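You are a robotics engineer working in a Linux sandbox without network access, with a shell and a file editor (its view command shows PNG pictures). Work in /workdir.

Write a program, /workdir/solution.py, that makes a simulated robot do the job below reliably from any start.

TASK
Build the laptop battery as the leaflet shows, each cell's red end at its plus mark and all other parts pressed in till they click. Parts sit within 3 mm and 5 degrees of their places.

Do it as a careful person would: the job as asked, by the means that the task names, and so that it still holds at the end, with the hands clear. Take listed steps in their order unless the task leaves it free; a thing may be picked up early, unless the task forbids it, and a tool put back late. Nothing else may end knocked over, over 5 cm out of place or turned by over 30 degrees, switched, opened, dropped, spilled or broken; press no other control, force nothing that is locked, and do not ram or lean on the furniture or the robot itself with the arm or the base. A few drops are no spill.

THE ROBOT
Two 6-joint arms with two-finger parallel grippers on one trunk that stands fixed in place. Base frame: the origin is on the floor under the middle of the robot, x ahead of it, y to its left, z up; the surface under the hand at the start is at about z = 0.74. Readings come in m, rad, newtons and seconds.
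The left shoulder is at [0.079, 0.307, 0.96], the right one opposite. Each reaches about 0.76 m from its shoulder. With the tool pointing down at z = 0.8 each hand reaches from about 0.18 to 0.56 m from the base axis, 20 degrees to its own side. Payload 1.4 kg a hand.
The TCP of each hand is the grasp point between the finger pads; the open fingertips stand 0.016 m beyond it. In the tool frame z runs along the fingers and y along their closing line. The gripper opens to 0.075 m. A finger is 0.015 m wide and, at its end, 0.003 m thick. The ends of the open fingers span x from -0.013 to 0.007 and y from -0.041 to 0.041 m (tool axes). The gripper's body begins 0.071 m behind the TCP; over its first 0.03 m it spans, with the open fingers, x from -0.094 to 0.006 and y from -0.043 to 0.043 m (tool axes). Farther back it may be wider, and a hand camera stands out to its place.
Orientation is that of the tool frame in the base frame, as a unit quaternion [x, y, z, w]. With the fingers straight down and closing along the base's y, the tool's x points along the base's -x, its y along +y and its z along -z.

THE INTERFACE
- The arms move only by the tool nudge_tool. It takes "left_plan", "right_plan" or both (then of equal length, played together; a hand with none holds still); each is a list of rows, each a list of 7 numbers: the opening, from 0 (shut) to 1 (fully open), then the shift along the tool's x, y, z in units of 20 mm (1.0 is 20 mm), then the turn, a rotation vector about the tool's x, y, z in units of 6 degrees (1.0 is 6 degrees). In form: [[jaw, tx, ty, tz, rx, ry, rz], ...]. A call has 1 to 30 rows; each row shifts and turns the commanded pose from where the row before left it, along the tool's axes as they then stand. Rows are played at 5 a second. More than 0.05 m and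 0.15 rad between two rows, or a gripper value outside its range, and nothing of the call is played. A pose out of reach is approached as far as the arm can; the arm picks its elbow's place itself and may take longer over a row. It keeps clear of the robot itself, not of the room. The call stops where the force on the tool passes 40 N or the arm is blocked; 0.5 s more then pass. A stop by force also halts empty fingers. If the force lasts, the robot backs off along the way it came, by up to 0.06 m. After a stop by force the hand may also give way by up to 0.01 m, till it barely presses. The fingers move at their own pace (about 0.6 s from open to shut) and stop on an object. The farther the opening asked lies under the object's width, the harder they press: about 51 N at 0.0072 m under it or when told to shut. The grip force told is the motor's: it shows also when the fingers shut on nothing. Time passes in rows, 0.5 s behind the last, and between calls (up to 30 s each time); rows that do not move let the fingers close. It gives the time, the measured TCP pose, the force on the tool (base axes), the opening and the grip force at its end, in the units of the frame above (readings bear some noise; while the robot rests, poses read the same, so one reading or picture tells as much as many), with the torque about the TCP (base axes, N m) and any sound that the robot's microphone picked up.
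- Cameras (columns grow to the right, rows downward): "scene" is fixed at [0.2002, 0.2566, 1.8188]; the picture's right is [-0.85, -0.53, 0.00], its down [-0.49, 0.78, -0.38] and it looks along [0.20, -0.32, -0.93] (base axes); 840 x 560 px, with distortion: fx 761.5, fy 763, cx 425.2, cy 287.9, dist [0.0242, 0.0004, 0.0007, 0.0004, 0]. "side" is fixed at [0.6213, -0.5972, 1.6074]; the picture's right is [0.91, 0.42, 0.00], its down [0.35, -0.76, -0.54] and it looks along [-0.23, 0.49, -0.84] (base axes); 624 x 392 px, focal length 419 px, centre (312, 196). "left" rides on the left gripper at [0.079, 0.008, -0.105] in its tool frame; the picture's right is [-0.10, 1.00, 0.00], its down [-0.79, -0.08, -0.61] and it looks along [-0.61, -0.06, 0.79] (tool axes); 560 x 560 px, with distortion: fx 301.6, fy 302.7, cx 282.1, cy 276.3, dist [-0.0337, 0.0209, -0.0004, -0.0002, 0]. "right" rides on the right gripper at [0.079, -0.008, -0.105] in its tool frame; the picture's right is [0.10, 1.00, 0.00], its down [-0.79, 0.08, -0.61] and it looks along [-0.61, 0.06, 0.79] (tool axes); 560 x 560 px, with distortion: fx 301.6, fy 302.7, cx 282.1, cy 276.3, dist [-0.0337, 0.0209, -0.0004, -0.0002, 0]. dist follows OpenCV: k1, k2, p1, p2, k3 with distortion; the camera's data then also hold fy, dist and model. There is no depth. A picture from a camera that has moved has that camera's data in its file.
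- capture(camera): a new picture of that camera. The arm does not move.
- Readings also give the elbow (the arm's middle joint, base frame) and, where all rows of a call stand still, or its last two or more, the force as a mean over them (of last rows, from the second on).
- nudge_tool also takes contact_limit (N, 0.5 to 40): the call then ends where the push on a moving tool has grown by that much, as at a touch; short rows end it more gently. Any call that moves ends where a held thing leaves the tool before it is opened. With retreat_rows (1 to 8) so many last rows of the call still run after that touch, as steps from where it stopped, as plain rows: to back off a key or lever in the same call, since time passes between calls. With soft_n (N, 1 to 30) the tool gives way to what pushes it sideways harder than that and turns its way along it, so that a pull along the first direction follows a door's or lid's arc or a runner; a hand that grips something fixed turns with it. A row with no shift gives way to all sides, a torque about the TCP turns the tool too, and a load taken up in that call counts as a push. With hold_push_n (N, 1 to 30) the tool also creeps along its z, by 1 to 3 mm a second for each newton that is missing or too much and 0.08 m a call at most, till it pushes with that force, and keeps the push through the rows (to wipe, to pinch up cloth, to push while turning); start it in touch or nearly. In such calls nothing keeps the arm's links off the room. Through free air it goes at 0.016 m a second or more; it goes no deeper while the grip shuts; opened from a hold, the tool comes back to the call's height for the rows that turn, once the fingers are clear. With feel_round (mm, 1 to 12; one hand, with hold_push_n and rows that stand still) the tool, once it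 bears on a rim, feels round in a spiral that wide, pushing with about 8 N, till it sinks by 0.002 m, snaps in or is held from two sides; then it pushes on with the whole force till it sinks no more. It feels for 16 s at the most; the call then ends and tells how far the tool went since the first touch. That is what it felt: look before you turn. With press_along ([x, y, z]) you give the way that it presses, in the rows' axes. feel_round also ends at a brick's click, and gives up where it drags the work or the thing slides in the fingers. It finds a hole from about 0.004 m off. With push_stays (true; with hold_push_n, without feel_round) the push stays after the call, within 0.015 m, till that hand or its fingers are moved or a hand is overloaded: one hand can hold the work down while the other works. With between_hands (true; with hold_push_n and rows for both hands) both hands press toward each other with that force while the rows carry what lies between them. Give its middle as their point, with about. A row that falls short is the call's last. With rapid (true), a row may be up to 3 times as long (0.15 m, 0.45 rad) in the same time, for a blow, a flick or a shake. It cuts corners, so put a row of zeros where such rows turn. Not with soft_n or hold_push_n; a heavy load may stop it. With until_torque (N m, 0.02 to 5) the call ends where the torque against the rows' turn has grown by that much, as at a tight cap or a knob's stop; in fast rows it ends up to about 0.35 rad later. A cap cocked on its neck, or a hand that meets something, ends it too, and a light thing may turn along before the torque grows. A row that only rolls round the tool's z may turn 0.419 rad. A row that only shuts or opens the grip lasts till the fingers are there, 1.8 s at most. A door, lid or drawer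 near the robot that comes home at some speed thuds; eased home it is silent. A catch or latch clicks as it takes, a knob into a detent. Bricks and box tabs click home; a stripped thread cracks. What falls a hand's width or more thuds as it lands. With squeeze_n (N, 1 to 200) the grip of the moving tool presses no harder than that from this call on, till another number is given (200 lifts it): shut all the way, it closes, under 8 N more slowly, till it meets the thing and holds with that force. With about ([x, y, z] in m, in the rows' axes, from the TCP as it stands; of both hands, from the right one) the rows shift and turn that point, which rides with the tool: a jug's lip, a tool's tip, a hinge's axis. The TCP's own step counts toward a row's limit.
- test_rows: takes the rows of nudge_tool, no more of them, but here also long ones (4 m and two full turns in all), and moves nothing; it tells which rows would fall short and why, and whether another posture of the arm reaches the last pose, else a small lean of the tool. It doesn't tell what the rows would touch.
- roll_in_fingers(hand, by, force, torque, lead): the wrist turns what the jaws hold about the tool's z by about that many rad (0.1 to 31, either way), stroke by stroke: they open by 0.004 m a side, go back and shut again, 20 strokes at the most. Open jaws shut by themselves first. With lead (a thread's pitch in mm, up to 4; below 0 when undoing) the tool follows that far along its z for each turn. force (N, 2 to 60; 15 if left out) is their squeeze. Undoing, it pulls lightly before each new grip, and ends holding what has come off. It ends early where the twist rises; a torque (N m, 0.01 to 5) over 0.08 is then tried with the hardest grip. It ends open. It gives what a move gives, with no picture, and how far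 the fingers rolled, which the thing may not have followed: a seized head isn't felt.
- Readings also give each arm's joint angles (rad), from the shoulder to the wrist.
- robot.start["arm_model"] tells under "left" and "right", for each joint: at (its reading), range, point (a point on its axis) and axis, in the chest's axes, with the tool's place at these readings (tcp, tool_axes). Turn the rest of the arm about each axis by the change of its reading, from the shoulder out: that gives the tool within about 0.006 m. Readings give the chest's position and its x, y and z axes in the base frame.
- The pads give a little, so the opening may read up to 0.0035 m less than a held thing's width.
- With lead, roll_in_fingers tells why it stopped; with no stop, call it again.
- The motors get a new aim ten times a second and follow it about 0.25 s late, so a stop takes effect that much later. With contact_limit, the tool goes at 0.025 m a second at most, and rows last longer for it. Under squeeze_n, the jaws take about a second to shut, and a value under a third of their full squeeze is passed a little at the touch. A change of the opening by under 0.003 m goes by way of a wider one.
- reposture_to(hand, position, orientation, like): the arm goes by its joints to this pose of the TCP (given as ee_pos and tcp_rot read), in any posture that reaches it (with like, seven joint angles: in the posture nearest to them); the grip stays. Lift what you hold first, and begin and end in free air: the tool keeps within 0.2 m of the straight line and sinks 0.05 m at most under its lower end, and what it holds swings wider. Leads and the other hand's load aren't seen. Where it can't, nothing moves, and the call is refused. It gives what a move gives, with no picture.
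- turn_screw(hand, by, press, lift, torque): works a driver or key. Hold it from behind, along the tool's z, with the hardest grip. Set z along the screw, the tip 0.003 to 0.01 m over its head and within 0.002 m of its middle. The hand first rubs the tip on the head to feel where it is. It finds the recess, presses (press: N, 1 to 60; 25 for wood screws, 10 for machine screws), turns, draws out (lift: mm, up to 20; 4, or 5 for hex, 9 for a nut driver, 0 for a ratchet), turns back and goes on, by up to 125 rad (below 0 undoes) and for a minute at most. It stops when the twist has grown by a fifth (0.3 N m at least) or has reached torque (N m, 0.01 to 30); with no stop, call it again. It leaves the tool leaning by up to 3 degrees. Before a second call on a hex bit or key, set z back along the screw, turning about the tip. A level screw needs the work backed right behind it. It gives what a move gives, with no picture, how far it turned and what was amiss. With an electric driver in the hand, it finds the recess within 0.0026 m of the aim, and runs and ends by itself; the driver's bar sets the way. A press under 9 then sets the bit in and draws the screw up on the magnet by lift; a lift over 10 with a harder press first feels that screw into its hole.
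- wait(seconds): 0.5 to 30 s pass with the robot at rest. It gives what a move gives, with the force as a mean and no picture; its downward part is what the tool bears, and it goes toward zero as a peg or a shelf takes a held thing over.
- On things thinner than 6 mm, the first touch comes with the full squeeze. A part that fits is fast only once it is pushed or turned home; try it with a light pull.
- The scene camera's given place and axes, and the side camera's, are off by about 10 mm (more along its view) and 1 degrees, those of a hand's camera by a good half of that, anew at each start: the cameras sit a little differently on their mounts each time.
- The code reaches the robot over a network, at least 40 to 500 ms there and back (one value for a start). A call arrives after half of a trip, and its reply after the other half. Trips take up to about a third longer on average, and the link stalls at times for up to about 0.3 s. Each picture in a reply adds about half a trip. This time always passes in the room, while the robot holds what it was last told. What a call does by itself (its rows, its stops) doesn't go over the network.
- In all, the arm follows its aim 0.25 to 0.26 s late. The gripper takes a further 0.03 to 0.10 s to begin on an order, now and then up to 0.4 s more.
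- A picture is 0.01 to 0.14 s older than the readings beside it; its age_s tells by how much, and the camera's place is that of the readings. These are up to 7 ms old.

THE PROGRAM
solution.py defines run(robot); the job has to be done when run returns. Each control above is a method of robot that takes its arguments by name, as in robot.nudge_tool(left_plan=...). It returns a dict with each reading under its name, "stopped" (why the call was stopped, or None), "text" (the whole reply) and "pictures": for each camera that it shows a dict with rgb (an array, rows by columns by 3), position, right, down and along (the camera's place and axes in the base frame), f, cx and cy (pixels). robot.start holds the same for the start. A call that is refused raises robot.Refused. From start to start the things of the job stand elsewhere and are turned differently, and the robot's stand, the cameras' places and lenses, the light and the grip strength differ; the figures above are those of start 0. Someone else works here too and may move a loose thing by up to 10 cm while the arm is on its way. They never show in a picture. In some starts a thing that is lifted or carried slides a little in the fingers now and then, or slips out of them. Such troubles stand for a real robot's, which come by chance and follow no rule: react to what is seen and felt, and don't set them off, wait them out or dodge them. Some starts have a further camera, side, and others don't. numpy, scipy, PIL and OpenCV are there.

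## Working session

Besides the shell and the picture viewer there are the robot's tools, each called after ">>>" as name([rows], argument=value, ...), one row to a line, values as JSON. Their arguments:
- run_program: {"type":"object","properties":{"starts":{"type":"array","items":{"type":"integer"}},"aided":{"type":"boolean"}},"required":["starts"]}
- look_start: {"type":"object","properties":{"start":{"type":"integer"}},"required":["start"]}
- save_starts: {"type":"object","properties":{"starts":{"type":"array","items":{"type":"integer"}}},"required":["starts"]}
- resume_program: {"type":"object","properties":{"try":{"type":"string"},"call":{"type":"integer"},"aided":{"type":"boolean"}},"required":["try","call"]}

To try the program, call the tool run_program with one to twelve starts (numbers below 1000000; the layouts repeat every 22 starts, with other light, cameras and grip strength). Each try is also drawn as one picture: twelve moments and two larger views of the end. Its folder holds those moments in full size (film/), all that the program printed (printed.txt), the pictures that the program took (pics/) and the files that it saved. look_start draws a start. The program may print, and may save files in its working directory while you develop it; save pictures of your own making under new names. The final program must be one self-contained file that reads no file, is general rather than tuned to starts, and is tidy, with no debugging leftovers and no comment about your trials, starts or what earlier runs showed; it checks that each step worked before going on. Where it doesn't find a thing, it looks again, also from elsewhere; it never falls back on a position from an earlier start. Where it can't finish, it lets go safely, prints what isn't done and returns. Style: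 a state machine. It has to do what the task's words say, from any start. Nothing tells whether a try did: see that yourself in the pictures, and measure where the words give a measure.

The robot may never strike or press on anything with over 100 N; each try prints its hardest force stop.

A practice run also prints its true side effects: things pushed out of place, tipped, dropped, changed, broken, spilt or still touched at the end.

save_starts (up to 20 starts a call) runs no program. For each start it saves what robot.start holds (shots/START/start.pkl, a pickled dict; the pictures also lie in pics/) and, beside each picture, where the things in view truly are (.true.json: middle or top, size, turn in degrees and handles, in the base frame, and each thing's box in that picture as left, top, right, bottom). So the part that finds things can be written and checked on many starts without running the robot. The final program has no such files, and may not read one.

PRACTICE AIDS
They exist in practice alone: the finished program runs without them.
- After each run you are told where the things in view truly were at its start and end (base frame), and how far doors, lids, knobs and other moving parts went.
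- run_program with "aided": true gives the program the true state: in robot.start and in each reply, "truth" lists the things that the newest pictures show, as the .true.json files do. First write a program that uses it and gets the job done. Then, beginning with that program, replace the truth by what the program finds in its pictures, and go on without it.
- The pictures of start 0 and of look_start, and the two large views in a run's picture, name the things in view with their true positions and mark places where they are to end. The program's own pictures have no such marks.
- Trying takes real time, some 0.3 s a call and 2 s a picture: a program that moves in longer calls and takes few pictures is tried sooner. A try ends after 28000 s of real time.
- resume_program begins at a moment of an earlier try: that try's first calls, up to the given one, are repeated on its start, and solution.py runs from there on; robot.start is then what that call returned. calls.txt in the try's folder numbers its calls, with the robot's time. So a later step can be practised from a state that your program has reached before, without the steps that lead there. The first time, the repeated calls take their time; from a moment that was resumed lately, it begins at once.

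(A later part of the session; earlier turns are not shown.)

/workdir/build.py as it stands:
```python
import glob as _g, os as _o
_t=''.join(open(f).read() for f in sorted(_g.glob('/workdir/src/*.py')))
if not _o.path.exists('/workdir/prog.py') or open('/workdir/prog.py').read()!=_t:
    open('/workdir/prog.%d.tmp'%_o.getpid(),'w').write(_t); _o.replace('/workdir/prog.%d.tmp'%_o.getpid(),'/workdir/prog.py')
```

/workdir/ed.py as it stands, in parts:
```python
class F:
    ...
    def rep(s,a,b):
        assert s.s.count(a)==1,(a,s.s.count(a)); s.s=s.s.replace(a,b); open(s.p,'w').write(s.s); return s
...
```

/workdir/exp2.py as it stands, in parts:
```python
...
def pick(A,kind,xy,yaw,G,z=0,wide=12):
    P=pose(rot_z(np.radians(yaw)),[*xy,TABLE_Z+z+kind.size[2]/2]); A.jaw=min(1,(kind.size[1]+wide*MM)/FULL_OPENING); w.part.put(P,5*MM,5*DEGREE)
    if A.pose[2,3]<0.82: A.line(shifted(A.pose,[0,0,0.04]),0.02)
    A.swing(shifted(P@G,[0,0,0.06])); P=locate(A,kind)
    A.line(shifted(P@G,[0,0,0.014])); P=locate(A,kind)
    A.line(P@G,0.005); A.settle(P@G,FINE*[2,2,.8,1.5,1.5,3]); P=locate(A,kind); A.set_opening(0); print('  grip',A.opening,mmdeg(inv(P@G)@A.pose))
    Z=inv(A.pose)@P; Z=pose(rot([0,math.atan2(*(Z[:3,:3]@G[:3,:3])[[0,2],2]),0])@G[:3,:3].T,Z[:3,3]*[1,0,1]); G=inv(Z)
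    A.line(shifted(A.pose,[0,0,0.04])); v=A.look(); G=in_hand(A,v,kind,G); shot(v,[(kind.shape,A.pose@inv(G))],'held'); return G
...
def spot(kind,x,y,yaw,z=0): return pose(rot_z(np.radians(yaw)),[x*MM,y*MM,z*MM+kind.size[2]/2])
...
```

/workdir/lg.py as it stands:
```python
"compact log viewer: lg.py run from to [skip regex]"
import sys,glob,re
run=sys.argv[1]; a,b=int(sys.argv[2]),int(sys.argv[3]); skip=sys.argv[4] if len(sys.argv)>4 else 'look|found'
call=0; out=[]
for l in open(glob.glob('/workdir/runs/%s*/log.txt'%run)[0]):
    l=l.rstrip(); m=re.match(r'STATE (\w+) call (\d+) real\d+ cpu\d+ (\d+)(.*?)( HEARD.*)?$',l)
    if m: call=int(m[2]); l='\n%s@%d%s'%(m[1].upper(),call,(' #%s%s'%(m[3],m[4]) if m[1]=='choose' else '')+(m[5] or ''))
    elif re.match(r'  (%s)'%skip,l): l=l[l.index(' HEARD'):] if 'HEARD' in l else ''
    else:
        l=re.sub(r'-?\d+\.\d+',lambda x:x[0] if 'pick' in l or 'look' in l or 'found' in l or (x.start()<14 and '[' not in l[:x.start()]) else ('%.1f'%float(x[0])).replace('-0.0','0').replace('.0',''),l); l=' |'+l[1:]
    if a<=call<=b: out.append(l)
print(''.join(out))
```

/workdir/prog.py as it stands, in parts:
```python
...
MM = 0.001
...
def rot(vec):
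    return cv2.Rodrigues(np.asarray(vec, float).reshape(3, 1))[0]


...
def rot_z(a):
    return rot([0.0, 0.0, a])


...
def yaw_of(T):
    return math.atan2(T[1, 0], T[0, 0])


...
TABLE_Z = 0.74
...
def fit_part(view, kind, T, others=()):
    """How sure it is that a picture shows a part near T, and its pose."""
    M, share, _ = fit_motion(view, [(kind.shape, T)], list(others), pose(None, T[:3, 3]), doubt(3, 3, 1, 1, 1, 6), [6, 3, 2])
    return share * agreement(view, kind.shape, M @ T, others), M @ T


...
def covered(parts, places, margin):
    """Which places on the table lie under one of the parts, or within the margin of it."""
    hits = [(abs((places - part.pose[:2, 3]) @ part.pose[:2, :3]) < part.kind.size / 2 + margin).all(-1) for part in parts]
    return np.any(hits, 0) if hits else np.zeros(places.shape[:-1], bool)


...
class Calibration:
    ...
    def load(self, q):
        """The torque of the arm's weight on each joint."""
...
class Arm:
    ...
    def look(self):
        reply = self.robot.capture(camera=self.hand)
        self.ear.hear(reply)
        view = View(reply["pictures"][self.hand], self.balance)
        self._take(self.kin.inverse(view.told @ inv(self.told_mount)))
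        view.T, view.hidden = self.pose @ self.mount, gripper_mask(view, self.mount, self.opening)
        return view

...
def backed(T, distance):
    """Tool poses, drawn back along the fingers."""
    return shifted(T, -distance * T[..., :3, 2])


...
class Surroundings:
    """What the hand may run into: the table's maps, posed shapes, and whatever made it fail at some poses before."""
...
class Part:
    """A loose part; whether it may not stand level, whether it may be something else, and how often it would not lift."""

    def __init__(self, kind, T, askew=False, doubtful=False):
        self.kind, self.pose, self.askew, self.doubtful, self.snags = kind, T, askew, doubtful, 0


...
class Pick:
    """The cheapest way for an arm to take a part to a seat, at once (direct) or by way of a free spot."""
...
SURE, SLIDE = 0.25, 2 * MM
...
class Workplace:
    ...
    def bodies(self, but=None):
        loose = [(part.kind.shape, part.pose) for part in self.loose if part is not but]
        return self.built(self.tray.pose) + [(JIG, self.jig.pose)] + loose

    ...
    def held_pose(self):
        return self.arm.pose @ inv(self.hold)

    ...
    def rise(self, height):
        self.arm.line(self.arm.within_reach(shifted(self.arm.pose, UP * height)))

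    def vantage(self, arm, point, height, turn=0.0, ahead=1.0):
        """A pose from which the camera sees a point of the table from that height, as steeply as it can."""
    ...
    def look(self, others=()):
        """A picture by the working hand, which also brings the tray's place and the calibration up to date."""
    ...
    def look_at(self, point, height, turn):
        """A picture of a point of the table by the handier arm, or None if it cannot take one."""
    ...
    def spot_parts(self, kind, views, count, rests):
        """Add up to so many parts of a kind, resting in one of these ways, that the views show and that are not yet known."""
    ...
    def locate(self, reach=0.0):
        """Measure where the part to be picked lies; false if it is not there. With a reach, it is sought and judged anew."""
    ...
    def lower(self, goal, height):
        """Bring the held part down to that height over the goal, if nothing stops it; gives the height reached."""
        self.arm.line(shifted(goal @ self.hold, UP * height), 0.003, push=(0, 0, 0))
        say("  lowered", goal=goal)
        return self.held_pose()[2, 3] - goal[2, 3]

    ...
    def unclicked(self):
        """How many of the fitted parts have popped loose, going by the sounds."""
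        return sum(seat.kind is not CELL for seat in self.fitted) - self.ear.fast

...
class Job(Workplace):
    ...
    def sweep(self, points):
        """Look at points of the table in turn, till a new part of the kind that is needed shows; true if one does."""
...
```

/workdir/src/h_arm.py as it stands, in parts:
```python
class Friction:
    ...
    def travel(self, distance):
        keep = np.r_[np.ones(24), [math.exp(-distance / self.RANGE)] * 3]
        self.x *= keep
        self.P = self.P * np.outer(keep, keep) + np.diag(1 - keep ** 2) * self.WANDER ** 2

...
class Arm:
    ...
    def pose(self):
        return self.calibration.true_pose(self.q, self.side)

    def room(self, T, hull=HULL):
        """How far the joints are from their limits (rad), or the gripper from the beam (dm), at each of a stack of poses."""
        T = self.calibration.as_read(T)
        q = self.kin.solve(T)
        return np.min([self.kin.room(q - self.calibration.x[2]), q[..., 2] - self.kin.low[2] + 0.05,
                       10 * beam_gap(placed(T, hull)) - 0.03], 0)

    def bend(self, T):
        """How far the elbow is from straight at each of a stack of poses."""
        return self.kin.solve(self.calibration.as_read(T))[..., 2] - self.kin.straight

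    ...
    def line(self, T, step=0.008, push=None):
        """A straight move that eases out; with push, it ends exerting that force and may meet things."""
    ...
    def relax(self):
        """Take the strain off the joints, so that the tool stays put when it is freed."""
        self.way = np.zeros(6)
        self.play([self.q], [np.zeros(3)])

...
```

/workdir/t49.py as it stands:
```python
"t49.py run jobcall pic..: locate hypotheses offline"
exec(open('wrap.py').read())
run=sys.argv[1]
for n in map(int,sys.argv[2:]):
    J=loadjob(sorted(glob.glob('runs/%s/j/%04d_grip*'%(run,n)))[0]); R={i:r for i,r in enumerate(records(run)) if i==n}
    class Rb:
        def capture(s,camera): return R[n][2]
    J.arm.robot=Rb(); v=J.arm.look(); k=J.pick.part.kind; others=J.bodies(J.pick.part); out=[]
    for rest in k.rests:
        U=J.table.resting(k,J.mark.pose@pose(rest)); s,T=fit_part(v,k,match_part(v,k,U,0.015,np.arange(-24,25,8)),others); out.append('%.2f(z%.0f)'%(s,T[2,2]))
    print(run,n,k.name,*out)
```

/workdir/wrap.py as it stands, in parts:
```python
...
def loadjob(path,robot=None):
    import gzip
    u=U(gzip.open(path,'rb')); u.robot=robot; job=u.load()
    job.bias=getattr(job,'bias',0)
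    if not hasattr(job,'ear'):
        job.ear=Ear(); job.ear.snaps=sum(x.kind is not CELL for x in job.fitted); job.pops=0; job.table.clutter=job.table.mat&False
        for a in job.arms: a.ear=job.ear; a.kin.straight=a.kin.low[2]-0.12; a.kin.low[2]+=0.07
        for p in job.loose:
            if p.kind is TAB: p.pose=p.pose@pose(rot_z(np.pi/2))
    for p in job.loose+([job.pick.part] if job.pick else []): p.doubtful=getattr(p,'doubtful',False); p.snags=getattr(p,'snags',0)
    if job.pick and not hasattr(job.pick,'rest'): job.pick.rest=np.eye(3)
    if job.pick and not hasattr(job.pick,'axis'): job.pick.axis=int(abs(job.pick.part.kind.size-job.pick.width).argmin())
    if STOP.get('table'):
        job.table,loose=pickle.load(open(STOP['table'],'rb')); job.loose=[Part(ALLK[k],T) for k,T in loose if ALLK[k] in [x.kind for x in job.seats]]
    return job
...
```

```bash
cd /workdir && export OMP_NUM_THREADS=1 && cp -r src src_c12 && sed -i "s/        U=J.table.resting(k,J.mark.pose@pose(rest)); s,T=fit_part(v,k,match_part(v,k,U,/        W=J.table.resting(k,J.mark.pose@pose(rest)); s,T=fit_part(v,k,match_part(v,k,W,/" t49.py && python - <<'E'
s=open('wrap.py').read()
s=s.replace("    if job.pick and not hasattr(job.pick,'rest')","    if job.pick and not hasattr(job.pick,'blind'): job.pick.blind=False\n    job.suspect=getattr(job,'suspect',False); job.hunches=getattr(job,'hunches',[]); job.handled=getattr(job,'handled',False)\n    if job.pick and not hasattr(job.pick,'rest')")
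open('wrap.py','w').write(s)
E
python t49.py 044_start59 226 242 261 293 328; python t49.py 044_start57 244; cat src/h_arm.py
```

```text
044_start59 226 contact plate 0.44(z1) 0.69(z0) 0.69(z-0)
044_start59 242 contact plate 0.43(z1) 0.62(z0) 0.62(z-0)
044_start59 261 contact plate 0.82(z0) 0.51(z-1) 0.51(z1)
044_start59 293 contact plate 0.73(z0) 0.11(z1) 0.11(z-1)
044_start59 328 contact plate 0.83(z0) 0.21(z-1) 0.21(z1)
044_start57 244 contact plate 0.75(z0) 0.31(z-1) 0.31(z1)


class Friction:
    """How far the joints rest from their aims: a Kalman filter.

    For each joint an offset and a friction, both with a part that goes with the load; and a shift of the
    whole aim that wanders with the way commanded."""

    GUESS = np.array([[0, -1, -1.5, -0.5, 0, 0], [0, -0.1, 0, 0, 0, 0], [3.8, 6, 5.8, 6.3, 4.8, 5], [0, 1.05, 0.5, 0, 0, 0]]) * 1e-3
    PRIOR = np.array([[1, 2, 2, 1.5, 1, 1], [0, 0.3, 0.3, 1, 1, 0], [1, 2, 2, 1.5, 1, 1], [0, 0.3, 0.3, 1, 1, 0]]) * 1e-3
    SCATTER = np.array([1.0, 2.8, 2.0, 1.4, 2.0, 2.2]) * 1e-3
    WANDER, RANGE = 1.3 * MM, 25 * MM

    def __init__(self, calibration):
        self.kin, self.load = calibration.kin, calibration.load
        self.x = np.r_[self.GUESS.ravel(), np.zeros(3)]
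        self.P = np.diag(np.r_[self.PRIOR.ravel(), [self.WANDER] * 3] ** 2)

    def slope(self, q, way):
        load = self.load(q)
        return np.hstack([np.diag(f) for f in (np.ones(6), load, way, way * abs(load))]
                         + [-np.linalg.inv(self.kin.jacobian(q))[:, :3]])

    def lead(self, q, way):
        return self.slope(q, way) @ self.x

    def travel(self, distance):
        keep = np.r_[np.ones(24), [math.exp(-distance / self.RANGE)] * 3]
        self.x *= keep
        self.P = self.P * np.outer(keep, keep) + np.diag(1 - keep ** 2) * self.WANDER ** 2

    def learn(self, q, aim, way):
        """Take in where the joints came to rest; way is 0 for those that were not drawn along."""
        k = way != 0
        H = self.slope(q, way)[k]
        S = H @ self.P @ H.T + np.diag(self.SCATTER[k] ** 2)
        miss = (aim - q)[k] - H @ self.x
        if k.any() and miss @ np.linalg.solve(S, miss) < 30:
            gain = self.P @ H.T @ np.linalg.inv(S)
            self.x += gain @ miss
            self.P -= gain @ S @ gain.T


# ---------------------------------------------------------------- the arms

BEAM_FRONT, BEAM_TOP, BEAM_MARGIN = 0.147, 0.854, 0.019
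HULL = MM * np.array([(x, side * y, z) for side in (-1, 1)
                      for x, y, z in ((-91, 59, -66), (3, 50, -66), (-90, 64, -94), (4, 80, -104), (89, 18, -129))])
HULL_AND_SIGHT = np.vstack([HULL, MM * np.linspace((69, 0, -105), (15, 0, 20), 8)])


def beam_gap(P):
    """How much nearer sets of points (the last axis but one) may come to the beam that carries the arms."""
    return np.hypot(np.maximum(P[..., 0] - BEAM_FRONT, 0), np.maximum(P[..., 2] - BEAM_TOP, 0)).min(-1) - BEAM_MARGIN


class Jolt(Exception):
    """A move was stopped by the robot, or could not be made."""


class Ear:
    """Counts the parts that were heard to snap in and to pop loose."""

    def __init__(self):
        self.snaps = self.pops = 0

    def hear(self, reply):
        heard = reply.get("heard") or ""
        self.snaps, self.pops = self.snaps + heard.count("snap"), self.pops + heard.count("pop")

    @property
    def fast(self):
        return self.snaps - self.pops


class Arm:
    """One arm. Its poses are true poses of the tool; calibration and friction turn them into rows."""

    STIFFNESS = np.array([80.0, 80.0, 80.0, 12.0, 12.0, 12.0])

    def __init__(self, robot, hand, estimate, ear):
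        start = robot.start
        self.robot, self.hand, self.ear = robot, hand, ear
        self.kin = Kinematics(start["arm_model"][hand], pose(np.array(start["chest axes"]).T, start["chest position"]))
        self.calibration = Calibration(self.kin, estimate)
        self.friction = Friction(self.calibration)
        self.told_mount = inv(self.kin.tool) @ View(start["pictures"][hand]).told
        self.mount, self.balance = self.told_mount, np.ones(3)
        self.q, self.side, self.way = self.kin.at.copy(), np.zeros(6), np.zeros(6)
        self.command = self.kin.tool.copy()
        self.jaw, self.opening = 1.0, start[hand + "_opening"]
        self.force = np.zeros(3)

    @property
    def pose(self):
        return self.calibration.true_pose(self.q, self.side)

    def room(self, T, hull=HULL):
        """How far the joints are from their limits (rad), or the gripper from the beam (dm), at each of a stack of poses."""
        T = self.calibration.as_read(T)
        q = self.kin.solve(T)
        return np.min([self.kin.room(q - self.calibration.x[2]), q[..., 2] - self.kin.low[2] + 0.05,
                       10 * beam_gap(placed(T, hull)) - 0.03], 0)

    def bend(self, T):
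        """How far the elbow is from straight at each of a stack of poses."""
        return self.kin.solve(self.calibration.as_read(T))[..., 2] - self.kin.straight

    def within_reach(self, T):
        """T, drawn toward the arm's base as far as it must be."""
        inward = unit((self.kin.base - T[:3, 3]) * [1, 1, 0])
        poses = shifted(T, np.arange(0, 0.12, 0.005)[:, None] * inward)
        return poses[np.minimum(np.minimum(self.room(poses), self.bend(poses) - 0.35), 0.05).argmax()]

    def _take(self, q):
        self.side = np.clip(self.side + (q - self.q) / 0.003, -1, 1)
        self.q = q

    def _read(self, reply):
        """Take in a reply; place, orientation and joint angles together give finer angles than each alone."""
        q = np.array(reply[self.hand + "_joint angles"])[Kinematics.JOINTS]
        T = self.kin.forward(q)
        turn = Rotation.from_quat(reply[self.hand + "_tcp_rot"]).as_matrix() @ T[:3, :3].T
        weights = 1 / np.array([0.04 * MM] * 3 + [0.0007] * 3)
        J = self.kin.jacobian(q) * weights[:, None]
        miss = np.r_[reply[self.hand + "_ee_pos"] - T[:3, 3], rotvec(turn)] * weights
        self._take(q + np.linalg.solve(J.T @ J + np.eye(6) / 0.0004 ** 2, J.T @ miss))
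        self.opening, self.force = reply[self.hand + "_opening"], np.array(reply[self.hand + "_force"])
        self.ear.hear(reply)

    def look(self):
        reply = self.robot.capture(camera=self.hand)
        self.ear.hear(reply)
        view = View(reply["pictures"][self.hand], self.balance)
        self._take(self.kin.inverse(view.told @ inv(self.told_mount)))
        view.T, view.hidden = self.pose @ self.mount, gripper_mask(view, self.mount, self.opening)
        return view

    def _rows_to(self, aim):
        """Rows from the present command to these joint angles; the straighter the elbow, the shorter they are."""
        start, goal, rows = self.command, self.kin.forward(aim), []
        distance, angle = gap(start, goal)
        elbows = self.kin.solve(start)[2], aim[2]
        bend = max(min(elbows) - self.kin.straight, 0.15)
        count = math.ceil(max(distance / min(0.045, 0.06 * bend), angle / 0.14, abs(elbows[1] - elbows[0]) / (0.16 * bend), 0.5))
        for k in range(count):
            T = blend(start, goal, (k + 1) / count)
            T[:3, 3] = np.round(T[:3, 3], 4)
            step = untwist(inv(self.command) @ T)
            rows.append([self.jaw] + (step[:3] / 0.02).tolist() + (step[3:] / (6 * DEGREE)).tolist())
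            self.command = T
        self.friction.travel(distance)
        return rows

    def _send(self, rows, **options):
        """Play rows; false if they were cut short by the arm's reach, or because a thing that was let go stayed behind."""
        for first in range(0, len(rows), 30):
            reply = self.robot.nudge_tool(**{self.hand + "_plan": rows[first:first + 30]}, **options)
            self._read(reply)
            if reply["stopped"] or "out of reach" in reply["text"]:
                self.let_be()
                if not reply["stopped"] or self.jaw > 0 and "left the tool" in reply["stopped"]:
                    return False
                raise Jolt(reply["stopped"])
        return True

    def let_be(self):
        """Set the command to where the tool is."""
        T = self.kin.forward(self.q)
        T[:3, 3] = np.round(T[:3, 3], 4)
        self._read(self.robot.reposture_to(hand=self.hand, position=T[:3, 3].tolist(),
                                           orientation=Rotation.from_matrix(T[:3, :3]).as_quat().tolist()))
        self.command, self.way = T, np.zeros(6)

    def play(self, goals, pushes=None):
        """Pass through these joint readings, leading each joint by its friction; pushes are forces to exert there.

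        False if the arm ends far from the last of them."""
        start, at, rows = self.q, self.q, []
        drawn, turned = np.zeros(6), self.q
        for k, q in enumerate(goals):
            moves = abs(q - at) > 0.0007
            turned = np.where(moves & (np.sign(q - at) != drawn), at, turned)
            drawn, at = np.where(moves, np.sign(q - at), drawn), np.where(moves, q, at)
            self.way = np.where(drawn != 0, drawn, 0.6 * self.way)
            aim = q + self.friction.lead(q, self.way)
            if pushes is not None:
                aim += self.kin.jacobian(q)[:3].T @ pushes[k] / self.STIFFNESS
            rows += self._rows_to(np.clip(aim, self.kin.low + 0.01, self.kin.high - 0.01))
        if not self._send(rows + [[self.jaw] + [0.0] * 6] * (1 + (abs(goals[-1] - start).max() > 0.15))):
            return False
        distance, angle = gap(self.kin.forward(self.q), self.kin.forward(goals[-1]))
        if distance > 0.02 or angle > 0.08:
            say("  astray", distance * 1e3, angle * 57.3, self.q[2])
            self.let_be()
            return False
        if pushes is None:
            self.friction.learn(self.q, self.kin.inverse(self.command), drawn * ((self.q - turned) * drawn > 0.002))
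        return True

    def joints(self, poses):
        """The joint readings along a way of true poses."""
        if self.room(np.array(poses)).min() < -0.04:
            raise Jolt("out of reach")
        q, side, out = self.q, self.side, []
        for T in poses:
            side = np.clip(side + (self.calibration.readings(T, side) - q) / 0.003, -1, 1)
            q = self.calibration.readings(T, side)
            out.append(q)
        return out

    def line(self, T, step=0.008, push=None):
        """A straight move that eases out; with push, it ends exerting that force and may meet things."""
        for _ in range(2):
            start = self.pose
            distance, angle = gap(start, T)
            count = math.ceil(max(distance / step, angle / 0.08)) + 1
            shares = [min(1.0, (k + 1) / max(count - 0.6, 1)) for k in range(count)]
            pushes = None if push is None else [np.zeros(3)] * (count - 1) + [np.asarray(push, float)]
            if self.play(self.joints([blend(start, T, s) for s in shares]), pushes) or push is not None:
                return
        raise Jolt("the arm does not get to its goal")

    def swing(self, T, step=0.035):
        """A move by the joints that eases in and out."""
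        goal = self.joints([T])[0]
        distance, angle = gap(self.pose, T)
        count = math.ceil(max(distance / step, angle / 0.12, abs(goal - self.q).max() / 0.12)) + 2
        speeds = np.minimum(np.minimum(np.arange(1, count + 1) / 2, np.arange(count, 0, -1) ** 2 / 6), 1)
        if not self.play([self.q + s * (goal - self.q) for s in np.cumsum(speeds) / speeds.sum()]):
            self.line(T, 0.015)

    def settle(self, T, allowed, point=(0.0, 0.0, TIP), tries=4):
        """Bring a point of the tool to its place at T, within the allowed shifts and turns (base axes).

        The wrist alone is finer than the whole arm, so it is used where it will do."""
        for attempt in range(tries + 1):
            now = self.pose
            miss = np.r_[apply(T, point) - apply(now, point), rotvec(T[:3, :3] @ now[:3, :3].T)] / allowed
            if abs(miss).max() < 1 or attempt == tries:
                return abs(miss).max() < 1
            J = carry(pose(None, now[:3, 3] - apply(now, point))) @ self.kin.jacobian(self.q) / allowed[:, None]
            step = np.r_[np.zeros(3), np.linalg.lstsq(J[:, 3:], miss, rcond=None)[0]]
            if abs(miss - J @ step).max() > 0.9:
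                step = np.linalg.solve(J, miss)
            self.play([self.q + step])

    def relax(self):
        """Take the strain off the joints, so that the tool stays put when it is freed."""
        self.way = np.zeros(6)
        self.play([self.q], [np.zeros(3)])

    def set_opening(self, opening, squeeze=200):
        self.jaw = float(np.clip(opening / FULL_OPENING, 0, 1))
        for _ in range(2):
            if self._send([[self.jaw] + [0.0] * 6] * 2, squeeze_n=squeeze):
                return
```

```bash
cd /workdir && export OMP_NUM_THREADS=1 && cat > e9.py <<'E'
from ed import F
m=F('m_job')
m.rep('''        self.table, self.loose, self.fitted = None, [], []
''','''        self.table, self.loose, self.fitted, self.hunches = None, [], [], []
''')
m.rep('''        cost = abs(pitch + 10) + 0.2 * abs(roll - turn) + 1e3 * (arm.room(poses) < 0.1) + 1e3 * (poses[:, 0, 3] > ahead)
''','''        barred = (arm.room(poses) < 0.1) | (arm.bend(poses) < 0.4) | (poses[:, 0, 3] > ahead)
        cost = abs(pitch + 10) + 0.2 * abs(roll - turn) + 1e3 * barred
''')
m.rep('''        return T if sure > SURE * self.demand else None
''','''        return T if sure > (1.8 if kind.pale else 1) * SURE * self.demand else None
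''')
m.rep('''    def spot_parts(self, kind, views, count, rests):
        """Add up to so many parts of a kind, resting in one of these ways, that the views show and that are not yet known."""
''','''    def spot_parts(self, kind, views, count, rests):
        """Add up to so many parts of a kind, resting in one of these ways, that the views show and that are not yet known.

        The survey's runners-up are kept as hunches."""
''')
m.rep('''            if len(parts) == count or kind.pale and self.demand == 1:
''','''            if self.pick is None and not self.fitted and demand == least:
                self.hunches += [(kind, T[:3, 3]) for sure, T in found[len(parts):count + 2] if sure > 0.4 * SURE]
            if len(parts) == count or kind.pale and self.demand == 1:
''')
m.rep('''                if U[2, 2] > -0.5 and fit[0] > sure + 0.15 * (rest is not kind.rests[0]):
                    (sure, seen), T = fit, U
''','''                turned = rest is not kind.rests[0]
                if fit[0] > sure + 0.15 * turned and not (turned and U[2, 2] < -0.5):
                    (sure, seen), T = fit, U
            if self.mark.pose[2, 2] > 0.8:
                T, seen = (U @ toppling(kind, seen, self.mark.pose[:3, 3]) for U in (T, seen))
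''')
m.rep('''class Workplace:
''','''def toppling(kind, T, place):
    """The turn, none or a half, that makes a part lying at T point away from a place at which it may have stood."""
    backward = abs(T[2, 2]) < 0.5 and 4 * MM < (place - T[:3, 3]) @ T[:3, 2] < 0.02
    return kind.flip if backward else HERE


class Workplace:
''')
m.rep('''        self.tries = self.attempts = self.jolts = self.pops = self.bias = 0
''','''        self.tries = self.attempts = self.jolts = self.pops = self.bias = 0
        self.handled = self.suspect = False
''')
m.rep('''        if self.tries > 20:
''','''        if self.tries > 40:
''')
m.rep('''                if number and self.spot_parts(kind, views, 1, kind.rests):
                    return True
''','''                for part in self.spot_parts(kind, views, 1, kind.rests) if number else ():
                    part.pose = part.pose @ toppling(kind, part.pose, point)
                    return True
''')
m.rep('''        return self.search_tray

    def search_tray(self):
''','''        return self.search_tray if self.handled or self.demand < 1 else self.search_table

    def search_tray(self):
''')
m.rep('''        """Look all over the table; if that is in vain, be content with less likeness the next time."""
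''','''        """Follow the hunches, then look all over the table; if that is in vain, be content with less likeness the next time."""
        for hunch in [hunch for hunch in self.hunches if hunch[0] is self.seats[0].kind]:
            self.hunches = [other for other in self.hunches if other is not hunch]
            if self.sweep([hunch[1]] * 3):
                return self.choose
''')
m.rep('''        self.travel(backed(before @ pick.grip, 0.05))
        if not self.locate(0.015):
''','''        above = self.vantage(pick.arm, before[:3, 3], 0.13) if pick.blind else None
        self.travel(backed(before @ pick.grip, 0.05) if above is None else above)
        if not self.locate(0.015):
            self.failures.append(before @ pick.grip)
''')
m.rep('''        arm.line(backed(part.pose @ pick.grip, clear))
        if not self.locate():
''','''        if pick.blind:
            self.travel(backed(part.pose @ pick.grip, 0.05))
        arm.line(backed(part.pose @ pick.grip, clear))
        if not self.locate() and not pick.blind:
            self.failures.append(part.pose @ pick.grip)
''')
m.rep('''        self.loose.remove(part)
        self.rise(0.016)
''','''        self.loose.remove(part)
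        self.handled, self.suspect = True, self.suspect or abs(part.pose[2, 2]) < 0.8 and not part.turned
        self.rise(0.016)
''')
m.rep('''        self.lower(spot, -4 * MM)
        arm.relax()
        if self.held_pose()[2, 3] > spot[2, 3] + 3 * MM:
            self.lower(spot, -2 * MM)
''','''        landed = self.lower(spot, -4 * MM)
        arm.relax()
        if self.held_pose()[2, 3] > spot[2, 3] + landed + 1.5 * MM:
            self.lower(spot, landed - 1.5 * MM)
''')
E
grep -n "askew" src/*.py | wc -l; cat ed.py; python lg.py 044_start57 150 470 "look|share|hold" | head -150
```

```text
8
class F:
    def __init__(s,name): s.p='/workdir/src/%s.py'%name; s.s=open(s.p).read()
    def rep(s,a,b):
        assert s.s.count(a)==1,(a,s.s.count(a)); s.s=s.s.replace(a,b); open(s.p,'w').write(s.s); return s
    def between(s,a,b,new):
        assert s.s.count(a)==1,(a,s.s.count(a)); i=s.s.index(a); j=s.s.index(b,i) if b else len(s.s); s.s=s.s[:i]+new+s.s[j:]; open(s.p,'w').write(s.s); return s

GRIP@153 | locate 0.715 [0.4 0 -0.4 -0.6 0 -0.6] | gripped 0.0034 [-1.1 -0.8 -2.4 0.1 0.6 -0.2]
LIFT@162 | lifted [1.6 0.9 13.8] [0.2 1.2 -0.9]
SET_DOWN@165 | lowered [0.4 1.4 -0.9 0.2 0.1 0.2] F [-1.5 -0.7 2.7] | opened
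CHOOSE@174 #2 contact plate | pick left 7.86 direct [0.420 0.084 0.749] yaw 123 tilt 12 toolyaw -57 open 17.0 w 5.0 along 0
APPROACH@174 | locate 0.848 [0 -1.3 -0.1 0 0.3 -0.7]
GRIP@179 | locate 0.818 [0.1 -0.1 0 0.3 0.3 -0.2] | gripped 0.0034 [1.3 -0.3 -0.4 0 0 -0.1]
LIFT@187 | lifted [-0.4 -0.1 14] [0.3 0.2 -0.4]
CARRY@190
INSERT@194 | settled [0.8 -0.4 8 0 -0.1 -0.1] F [-0.1 0.2 -1] | lowered [0.6 -0.2 1.5 0.2 0.2 0.2] F [1.3 -0.2 0.7] | lowered [0.7 -0.3 1 0.1 0.1 0.1] F [-1.4 0.6 1]
RELEASE@202 | opened
CHECK@205 | inspect 0.616 [-1.4 0.1 2.1 -0.8 -0.1 0.1]
PRESS@206 | tap 6 [0.5 0.3 -0.7] HEARD snap | tapped
TICK_OFF@212
CHOOSE@212 #3 contact plate | pick right 92.8 STAGED [0.758 -0.195 0.749] yaw 112 tilt 41 toolyaw -248 open 19.0 w 5.0 along 0
APPROACH@212 | locate 0.528 [2.4 -2.6 -2 -0.2 0 -0.4]
GRIP@217 | locate 0.616 [1.2 -1.3 -2 0.1 -0.1 -0.3] | gripped 0.0034 [0.5 -1.1 -1 0.1 0.3 -0.1]
LIFT@225 | lifted [0 0.1 13.3] [2.6 1.4 -0.7]
SET_DOWN@228 | lowered [1.2 -0.4 4.7 -0.1 0 0.1] F [-1 0.1 6.1] | lowered [1.2 -0.5 4.9 -0.1 0.1 0.1] F [0.9 2 5.8] | opened
CHOOSE@238 #3 contact plate | pick left 4.46 direct [0.400 0.084 0.749] yaw 153 tilt 6 toolyaw -27 open 17.0 w 5.0 along 0
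APPROACH@238 | locate 0.778 [3.3 4 -5.9 88.8 -0.7 -0.3]
CHOOSE@242 #3 contact plate | pick left 95 STAGED [0.396 0.082 0.742] yaw 153 tilt 0 toolyaw -27 open 30.0 w 18.0 along -0
APPROACH@242 | locate 0.555 [0.1 0.4 0 -1.4 0 0.2]
GRIP@244 | locate 0.474 [0.1 0.2 0 -0.1 0.3 0.3] | gripped 0.0167 [1.5 0.3 0.9 0 0.3 0.1]
LIFT@252 | lifted [1.7 -1 15.7] [1 -0.6 -0.9]
SET_DOWN@255 | lowered [0.4 -0.2 1.2 -0.2 0 0.1] F [-0.6 1.8 3.2] | opened
CHOOSE@264 #3 contact plate | pick left 61.1 STAGED [0.420 0.085 0.742] yaw -114 tilt 48 toolyaw -24 open 52.0 w 40.0 along 0
APPROACH@264 | locate 0.617 [-0.5 -0.8 -1 1.4 0.1 0]
GRIP@268 | locate 0.485 [0.1 -0.5 -2.1 1.4 0.3 0.1] | gripped 0.0388 [-2.9 -0.3 1.6 -0.1 -0.4 0]
LIFT@277 | lifted [-0.5 0.4 12.9] [-0.5 -0.4 -1]
SET_DOWN@280 | lowered [-0.9 0.5 3.6 0.2 0.1 -0.1] F [-2.7 2.6 7.2] | lowered [-0.8 0.2 3.8 0.1 0.2 0] F [-1.8 3.5 5.9] | opened
CHOOSE@290 #3 contact plate | pick left 4.34 direct [0.384 0.042 0.749] yaw 123 tilt 6 toolyaw -57 open 17.0 w 5.0 along 0
APPROACH@290 | locate 0.915 [0.3 0 -0.1 0.2 0.2 -1.2]
GRIP@294 | locate 0.79 [-0.2 0.1 -0.6 -0.1 0.3 0.2] | gripped 0.0034 [-0.1 -0.1 -0.4 0.1 0 0.1]
LIFT@301 | lifted [-1.1 0.8 14] [-0.2 -0.2 -0.9]
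CARRY@304
INSERT@308 | settled [0 -0.1 10 0.1 -0.1 0] F [1.5 -0.1 1.1] | lowered [-1.8 0.4 7.7 0.1 0.4 0] F [0 0 4] | rub [-0.7 0 0] [-1.1 0.4 7.4 0.1 0 -0.1] F [-1 -0.2 2.6] | rub [-1.1 -0.1 0] [-1 0.5 7.9 0.1 0.1 0] F [1.6 0.2 2.3] | rub [-1.5 -0.1 0] [-0.1 0.3 7.6 0.2 0.2 -0.1] F [1.3 0.2 2.2] | rub [-1.9 -0.1 0] [3.1 -0.6 5.3 0 -0.5 0] F [0.7 0.3 1.3] | lowered [-0.7 0.2 1.9 0.2 0.1 0.1] F [0.9 -0.3 0] | lowered [0.5 -0.4 1.4 0.1 0.1 -0.1] F [-4.8 1.3 0.4]
RELEASE@319 | opened
CHECK@322 | inspect 0.608 [-1.8 0.1 1.2 0.3 0 -0.2]
PRESS@323 | tap 6 [-1.5 0.8 -1.3] | tap 11 [-1.8 1.1 -2.1] | tap 16 [-2 1.1 -3.2] | tapped | inspect 0.479 [-1.8 -0.4 1.1 -0.3 0.1 -0.3] | tap 8 [-0.2 0.5 -1.4] | tap 16 [-1.2 0.5 -3.1] | tapped | inspect 0.466 [-1.8 -0.3 0.6 0.3 0.1 0.1] | tap 8 [-0.1 1.7 -1.4] | tap 16 [-0.6 1.5 -2.4] | tapped | inspect 0.48 [-1.5 -0.5 1.5 -0.4 0.4 -0.3] | tap 12 [1.5 0.3 -2.5] | tap 24 [0.9 0.2 -4.1] | tapped | inspect 0.487 [-1.7 -0.5 1.1 -0.3 0.1 0]
TAKE_BACK@358
CHOOSE@358 #3 contact plate | pick left 4.34 direct [0.497 0.155 0.761] yaw -176 tilt 6 toolyaw 4 open 17.0 w 5.0 along 0
APPROACH@358 | locate 0.601 [2.9 0.4 -0.1 0.5 -0.5 0]
GRIP@361 | locate 0.424 [1.1 -0.3 0.8 0.6 -0.9 -0.1] | gripped 0.0034 [0.4 0.1 -0.3 0 0.1 -0.1]
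LIFT@367 | lifted [-0.5 0.1 14.2] [0 -0.5 -0.7]
SET_DOWN@370 | lowered [0.5 1 2.3 0.2 -0.1 0.2] F [-0.7 0.2 4.2] | opened
CHOOSE@379 #3 contact plate | pick left 4.32 direct [0.421 0.085 0.749] yaw 64 tilt 6 toolyaw -116 open 17.0 w 5.0 along 0
APPROACH@379 | locate 0.913 [-1.7 1.2 -0.2 0.6 0.2 -0.2]
GRIP@382 | locate 0.882 [0 -0.2 0.1 0.8 0.3 0.2] | gripped 0.0034 [-1 -0.9 -0.2 0.3 -0.1 0]
LIFT@391 | lifted [0.2 -0.1 15.3] [0.8 -0.6 -0.1]
CARRY@394
INSERT@398 | settled [-0.3 -0.5 10.5 0.2 0.1 0.1] F [0.9 -0.2 -0.6] | lowered [-2 -0.2 8.2 0.2 0.5 -0.1] F [-2.1 1.1 3.2] | rub [-0.7 0 0] [-1.9 -0.4 8.2 0.1 0.2 0] F [-1.2 0.4 3.7] | rub [-1.1 -0.1 0] [-1.5 -0.2 8 0.1 0.1 -0.1] F [2 -0.5 6.2] | rub [-1.5 -0.1 0] [-0.7 -0.2 7.8 0 0 -0.1] F [1.6 0.8 5.6] | rub [-1.9 -0.1 0] [0.2 0.2 8.3 0.1 -0.1 0] F [0.7 -0.9 3.1] | rub [-2.3 -0.2 0] [2.9 -0.6 6.9 0.1 -0.3 0] F [1.7 0.7 0.9] | rub [0.1 -1.9 0] [1.5 1.7 0.5 0.2 -0.3 0] F [-1.6 3 1.2] | lowered [0.4 -0.3 0.4 -0.1 -0.1 -0.4] F [0.5 0.1 -1.9] | lowered [0.3 -1.2 0.2 0.2 0.2 0.1] F [3.8 -0.9 -0.8]
RELEASE@412 | opened
CHECK@415 | inspect 0.585 [-1.7 1 1 -0.3 -0.3 0]
PRESS@416 | tap 6 [0.6 1 -1.3] | tap 11 [0.5 0.9 -1.7] | tap 16 [0.1 0.8 -2.4] | tapped | inspect 0.48 [-1.4 0.5 0.4 -0.9 0 0.1] | tap 8 [0.1 0.4 -0.9] | tap 16 [-0.6 0.8 -2.2] | tapped | inspect 0.472 [-1.8 0.7 0.4 -0.8 0 -0.1] | tap 8 [-0.3 0.8 -1.4] | tap 16 [-0.8 0.5 -2.9] | tapped | inspect 0.493 [-1.2 0.6 0.9 -1.3 -0.1 0] | tap 12 [-1 0.8 -2.5] | tap 24 [-1.4 1.1 -4.1] | tapped | inspect 0.482 [-1.5 0.3 0.6 -1.4 -0.1 0.4]
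TAKE_BACK@451
CHOOSE@451 #3 contact plate | pick left 4.38 direct [0.497 0.155 0.761] yaw -176 tilt 6 toolyaw 4 open 17.0 w 5.0 along -0
APPROACH@451 | locate 0.614 [2.6 -0.4 -0.5 1.1 -0.3 0.2]
GRIP@454 | locate 0.468 [1 -0.2 0.3 1.7 -0.7 -0.1] | gripped 0.0034 [0.9 0.4 2.2 0.1 0.1 0.2]
LIFT@462 | lifted [0 0 12.2] [1.2 -0.5 -1.1]
SET_DOWN@465 | lowered [0.6 0 2.3 0 0 -0.1] F [-1.8 1.4 2.7] | opened
```

```bash
cd /workdir && export OMP_NUM_THREADS=1 && python - <<'E'
s=open('e9.py').read()
def rep(a,b):
    global s
    assert s.count(a)==1,a
    s=s.replace(a,b)
rep("The survey's runners-up are kept as hunches.","The runners-up are kept as hunches.")
rep('''            if self.pick is None and not self.fitted and demand == least:
                self.hunches += [(kind, T[:3, 3]) for sure, T in found[len(parts):count + 2] if sure > 0.4 * SURE]
''','''            for sure, T in found[:count + 2]:
                noted = parts + [hunch for hunch in self.hunches if hunch.kind is kind]
                self.hunches += [Part(kind, T)] if sure > 0.5 * demand and not covered(noted, T[:2, 3], 0.02) else []
''')
rep('''        for hunch in [hunch for hunch in self.hunches if hunch[0] is self.seats[0].kind]:
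            self.hunches = [other for other in self.hunches if other is not hunch]
            if self.sweep([hunch[1]] * 3):
''','''        for hunch in [hunch for hunch in self.hunches if hunch.kind is self.seats[0].kind and not hunch.snags]:
            hunch.snags += 1
            if self.sweep([hunch.pose[:3, 3]] * 2, 0.18):
''')
rep(" and not part.turned","")
s+='''
m.rep("def sweep(self, points):","def sweep(self, points, height=0.27):").rep("self.look_at(point, 0.27, 40","self.look_at(point, height, 40")
m.rep("""        return self.tick_off if self.unclicked() < 0 else self.take_back

    def mend(self):
""","""        return self.tick_off if self.unclicked() < 0 else self.judge_way_up

    def judge_way_up(self):
        \\"\\"\\"A part that will not click may stand on its head, if it has lain on its side or has failed before.\\"\\"\\"
        kind, T = self.seats[0].kind, self.tray.pose @ self.way
        if self.suspect and kind.size[kind.long] < WIDEST and not kind.directed:
            view = self.look([(kind.shape, T)])
            upright, upturned = (fit_part(view, kind, U, self.bodies())[0] for U in (T, T @ kind.flip))
            self.way = self.way @ kind.flip if upturned > 0.9 * upright else self.way
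        self.suspect = not self.suspect
        return self.take_back

    def mend(self):
""")
m.rep("""        self.tries, self.bias, self.failures, self.mistaken, self.demand = 0, 0, [], [], 1.0
""","""        self.tries, self.bias, self.failures, self.mistaken, self.demand = 0, 0, [], [], 1.0
        self.handled = self.suspect = False
""")
F('e_parts').rep("""if self.directed else (0, 90, -90))]
""","""if self.directed else (0, 90, -90))]
        self.flip = pose(rot(np.eye(3)[self.long] * math.pi))
""")
k=F('k_plan')
k.rep("DETOUR = 30.0\\n","DETOUR = 30.0\\nWIDEST = 0.07\\n").rep("if kind.size[axis] < 0.07:","if kind.size[axis] < WIDEST:")
k.rep("""        lift = np.maximum(kind.lift, height / 3 * ((abs(pitch) > 45) | (P[2, 3] - height / 2 > TABLE_Z + 7 * MM)))
        lift = np.minimum(lift, np.select([self.fit_to_seat, scoop, (abs(P[2, 2]) < 0.8) & (height < 0.01), abs(pitch) > 45],
""","""        raised, lying = P[2, 3] - height / 2 > TABLE_Z + 7 * MM, abs(P[2, 2]) < 0.8
        lift = np.maximum(kind.lift, height / 3 * ((abs(pitch) > 45) | raised))
        lift = np.minimum(lift, np.select([self.fit_to_seat | raised & ~lying, scoop, lying & (height < 0.01), abs(pitch) > 45],
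""")
k.rep('''+repr('''"""A loose part; whether it may not stand level, whether it may be something else, and how often it would not lift."""''')+''','''+repr('''"""A loose part; whether it may not stand level, whether it may be something else, and how often it was tried in vain."""''')+''')
'''
open('e9.py','w').write(s)
E
python e9.py && python build.py && python -m pyflakes prog.py 2>&1 | head; cat t5.py | head -30; grep -n "hunch" src/m_job.py
```

```text
python3.13: No module named pyflakes
exec(open('t4.py').read().split("if __name__")[0])
import itertools
trays=pickle.load(open('trays.pkl','rb'))
for s in range(22):
    K=kins(s); line=[]
    for t in things(s):
        sz=t['size']; yaw=t['yaw']+(90 if sz[1]>sz[0] else 0); L=max(sz[:2]); best=None
        lid=L>0.1
        if not lid and min(np.hypot(t['centre'][0]-.06,abs(t['centre'][1])-.3),9)<0.6: continue
        opts=[(0,m,l) for m in range(-30,31,5) for l in (-5,0,5)]+([(90,m,l) for m in (-6,0,6) for l in (-5,0,5)] if L<0.07 else [])
        C=np.array([(ax,m,l,f,p,o) for (ax,m,l) in opts for f in (0,180) for p in range(-54,55,3) for o in ([0,-.05,.05,-.1,.1] if lid else [0])])
        R=(Rotation.from_euler('z',yaw+C[:,0]+C[:,1]+C[:,3],degrees=True)*Rotation.from_euler('y',-C[:,4],degrees=True)*Rotation.from_euler('x',C[:,2],degrees=True)).as_matrix()@DOWN
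        T=np.tile(np.eye(4),(len(C),1,1)); T[:,:3,:3]=R; T[:,:3,3]=np.array(t['centre'])*[1,1,0]+[0,0,0.747]+C[:,5:6]*rot_z(np.radians(yaw))[:,0]-R@[0.002,0,0.016]
        U=T.copy(); U[:,2,3]+=0.03
        for h in K:
            ok=np.minimum(K[h].solve(T)[1],K[h].solve(U)[1])>0.15
            c=np.where(ok,abs(C[:,4])*0.3+np.maximum(abs(C[:,4])-42,0)*3+abs(C[:,1])*(1.5 if lid else 0.3)+abs(C[:,2])+abs(C[:,5])*100+C[:,0]*0.05,1e9); i=c.argmin()
            if best is None or c[i]<best[0]: best=(c[i],h[0],C[i])
        line.append('%s(%.2f,%.2f) %s '%(t['name'].split()[-1],*t['centre'][:2],best[1])+('ax%d mis%d lean%d f%d p%d o%.2f'%tuple(best[2]) if best[0]<1e8 else 'NONE'))
    print(s,' | '.join(line))
46:        self.table, self.loose, self.fitted, self.hunches = None, [], [], []
189:        The runners-up are kept as hunches."""
204:                noted = parts + [hunch for hunch in self.hunches if hunch.kind is kind]
205:                self.hunches += [Part(kind, T)] if sure > 0.5 * demand and not covered(noted, T[:2, 3], 0.02) else []
486:        """Follow the hunches, then look all over the table; if that is in vain, be content with less likeness the next time."""
487:        for hunch in [hunch for hunch in self.hunches if hunch.kind is self.seats[0].kind and not hunch.snags]:
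488:            hunch.snags += 1
489:            if self.sweep([hunch.pose[:3, 3]] * 2, 0.18):
```

```bash
cd /workdir && export OMP_NUM_THREADS=1 && cat > t50.py <<'E'
"extreme places: does a Pick exist"
exec(open('wrap.py').read())
J=loadjob(sorted(glob.glob('runs/044_start56/j/*_choose*'))[0])
tb=J.table; tb.heights[:]=0; tb.near_heights[:]=0; tb.racks[:]=False
around=Surroundings(tb,[],[])
import json
rows=[]
for f in sorted(glob.glob('shots/*/pics/*scene.true.json')):
    d=json.load(open(f)); d=d if isinstance(d,list) else d.get('things',d)
    for t in d:
        c=t.get('centre') or t.get('middle')
        rows.append((f.split('/')[1],t['name'],c,t.get('yaw'),t['size']))
print(len(rows), rows[0])
kinds={'plate':PLATE,'board':BOARD,'block':CONNECTOR,'gauge':GAUGE,'sensor':SENSOR,'cell':CELL,'lid':LID,'tab':TAB,'foot':PAD}
for s,name,c,yaw,size in rows:
    k=[v for n,v in kinds.items() if n in name.split()]
    if not k: continue
    k=k[0]; d=min(np.hypot(c[0]-.06,abs(c[1])-.3),9)
    if not (c[0]<0.27 or d>0.62): continue
    yaw+=90*((size[1]>size[0])!=(k.size[1]>k.size[0]))
    part=Part(k,pose(rot_z(np.radians(yaw)),(c[0],c[1],TABLE_Z+k.size[2]/2))); seat=[x for x in LEAFLET if x.kind is k][0]
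    ps=[Pick(a,part,seat,J.tray.pose,around,300.) for a in J.arms]; p=min(ps,key=lambda p:p.cost)
    if p.cost>45:
        print(s,name,np.round(c[:2],2),round(yaw),'%.0f'%p.cost, '' if p.cost>=300 else 'tilt %.0f bend %.2f'%(np.degrees(np.arccos(-(part.pose@p.grip)[2,2])),p.arm.bend(part.pose@p.grip)))
E
time python t50.py
```

```text
640 ('0', 'green cell', [0.304, 0.064, 0.749], 171.0, [0.065, 0.018, 0.018])
0 green cell [0.68 0.19] 89 52 tilt 42 bend 0.79
10 yellow heat sensor [ 0.18 -0.06] 99 48 tilt 24 bend 1.34
11 orange contact plate [ 0.72 -0.18] 223 131 tilt 54 bend 0.32
11 black battery lid [ 0.65 -0.  ] -100 102 tilt 48 bend 0.61
13 orange contact plate [ 0.75 -0.21] 108 158 tilt 52 bend 0.43
13 black battery lid [0.65 0.1 ] -82 55 tilt 30 bend 0.49
15 green protection board [0.19 0.06] 106 49 tilt 30 bend 1.19
16 green cell [0.68 0.14] -106 52 tilt 42 bend 0.75
16 orange contact plate [0.68 0.08] 203 62 tilt 48 bend 0.59
22 green cell [0.68 0.19] 89 52 tilt 42 bend 0.79
26 green cell [0.67 0.16] 47 52 tilt 42 bend 0.70
27 orange contact plate [ 0.7  -0.19] 269 63 tilt 51 bend 0.59
27 blue charge gauge [ 0.72 -0.29] -21 88 tilt 51 bend 0.41
27 black battery lid [ 0.63 -0.02] -90 90 tilt 36 bend 0.56
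29 orange contact plate [ 0.76 -0.34] 105 300 
32 yellow heat sensor [ 0.18 -0.06] 99 48 tilt 24 bend 1.34
33 orange contact plate [ 0.72 -0.18] 223 131 tilt 54 bend 0.32
33 black battery lid [ 0.65 -0.  ] -100 102 tilt 48 bend 0.61
35 orange contact plate [ 0.75 -0.21] 108 158 tilt 52 bend 0.43
35 black battery lid [0.65 0.1 ] -82 55 tilt 30 bend 0.49
37 green protection board [0.19 0.06] 106 49 tilt 30 bend 1.19
38 green cell [0.68 0.14] -106 52 tilt 42 bend 0.75
38 orange contact plate [0.68 0.08] 203 62 tilt 48 bend 0.59
4 green cell [0.67 0.16] 47 52 tilt 42 bend 0.70
5 orange contact plate [ 0.7  -0.19] 269 63 tilt 51 bend 0.59
5 blue charge gauge [ 0.72 -0.29] -21 88 tilt 51 bend 0.41
5 black battery lid [ 0.63 -0.02] -90 90 tilt 36 bend 0.56
7 orange contact plate [ 0.76 -0.34] 105 300 
real	0m30.998s
user	0m28.016s
sys	0m2.836s
```

```bash
cd /workdir && export OMP_NUM_THREADS=1 && ls -d runs/*start7* runs/*start29* runs/*start11* runs/*start13* runs/*start5 2>/dev/null; for r in $(ls -d runs/*start7); do grep -h "pick" $r/log.txt | awk '$3>50' | head -3; done; cat > t51.py <<'E'
"t51.py run: picks for far parts in a run's first job"
exec(open('wrap.py').read())
for run in sys.argv[1:]:
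    J=loadjob(sorted(glob.glob('runs/%s/j/*_choose*'%run))[0])
    for part in J.loose:
        c=part.pose[:2,3]
        if c[0]<0.25 or np.hypot(c[0]-.06,abs(c[1])-.3)>0.62:
            seat=[x for x in LEAFLET if x.kind is part.kind][0]
            p=min([Pick(a,part,seat,J.tray.pose,J.around(part),1000.) for a in J.arms],key=lambda p:p.cost)
            G=part.pose@p.grip if p.cost<1000 else None
            print(run,part.kind.name,np.round(c,3),round(np.degrees(yaw_of(part.pose))),'%.0f'%p.cost, '' if G is None else '%s tilt %.0f bend %.2f w %.0f'%(p.arm.hand,np.degrees(np.arccos(-G[2,2])),p.arm.bend(G),p.width*1e3))
E
python t51.py 042_start7 044_start54 044_start55 044_start57 044_start58 044_start59 044_start63
```

```text
runs/020_start7
runs/021_start11
runs/021_start13
runs/021_start5
runs/033_start5
runs/035_start11
runs/035_start13
runs/035_start7
runs/037_start7
runs/038_start7
runs/039_start13
runs/042_start5
runs/042_start7
  pick right 101 STAGED [0.749 -0.356 0.749] yaw 105 tilt 51 toolyaw -255 open 19.0 w 5.0 along 0
  pick right 101 STAGED [0.749 -0.356 0.749] yaw 105 tilt 51 toolyaw -255 open 19.0 w 5.0 along 0
  pick right 101 STAGED [0.749 -0.356 0.749] yaw 105 tilt 51 toolyaw -255 open 19.0 w 5.0 along 0
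  pick right 113 STAGED [0.492 -0.600 0.749] yaw 84 tilt 44 toolyaw -96 open 19.0 w 5.0 along -4
042_start7 contact plate [ 0.749 -0.356] 105 141 right tilt 52 bend 0.58 w 5
044_start54 contact plate [ 0.232 -0.03 ] 30 3 right tilt 6 bend 1.50 w 5
044_start54 connector block [0.21  0.044] 21 13 left tilt 18 bend 1.86 w 7
044_start54 heat sensor [ 0.181 -0.063] 99 192 right tilt 47 bend 1.39 w 7
044_start54 cell [0.218 0.103] -121 28 right tilt 5 bend 0.85 w 18
044_start55 lid [0.647 0.012] -97 62 right tilt 30 bend 0.41 w 56
044_start55 contact plate [ 0.731 -0.162] 45 66 right tilt 51 bend 0.58 w 5
044_start57 contact plate [ 0.758 -0.195] 112 125 right tilt 46 bend 0.66 w 5
044_start58 charge gauge [0.234 0.155] 11 34 left tilt 18 bend 1.99 w 7
044_start58 cell [0.239 0.286] 119 42 left tilt 30 bend 2.01 w 18
044_start59 contact plate [ 0.247 -0.11 ] 50 3 right tilt 0 bend 1.99 w 5
044_start59 contact plate [ 0.242 -0.194] 168 8 right tilt 0 bend 2.26 w 5
044_start59 protection board [0.183 0.077] 107 86 left tilt 30 bend 1.15 w 7
044_start59 cell [0.228 0.353] 151 32 left tilt 6 bend 2.26 w 18
044_start59 cell [0.201 0.18 ] 56 36 left tilt 13 bend 2.25 w 18
044_start59 locking tab [ 0.249 -0.025] 109 10 right tilt 0 bend 1.99 w 30
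044_start63 grey pad [ 0.633 -0.028] -36 69 left tilt 42 bend 0.75 w 11grep: runs/020_start7/log.txt: No such file or directory
```

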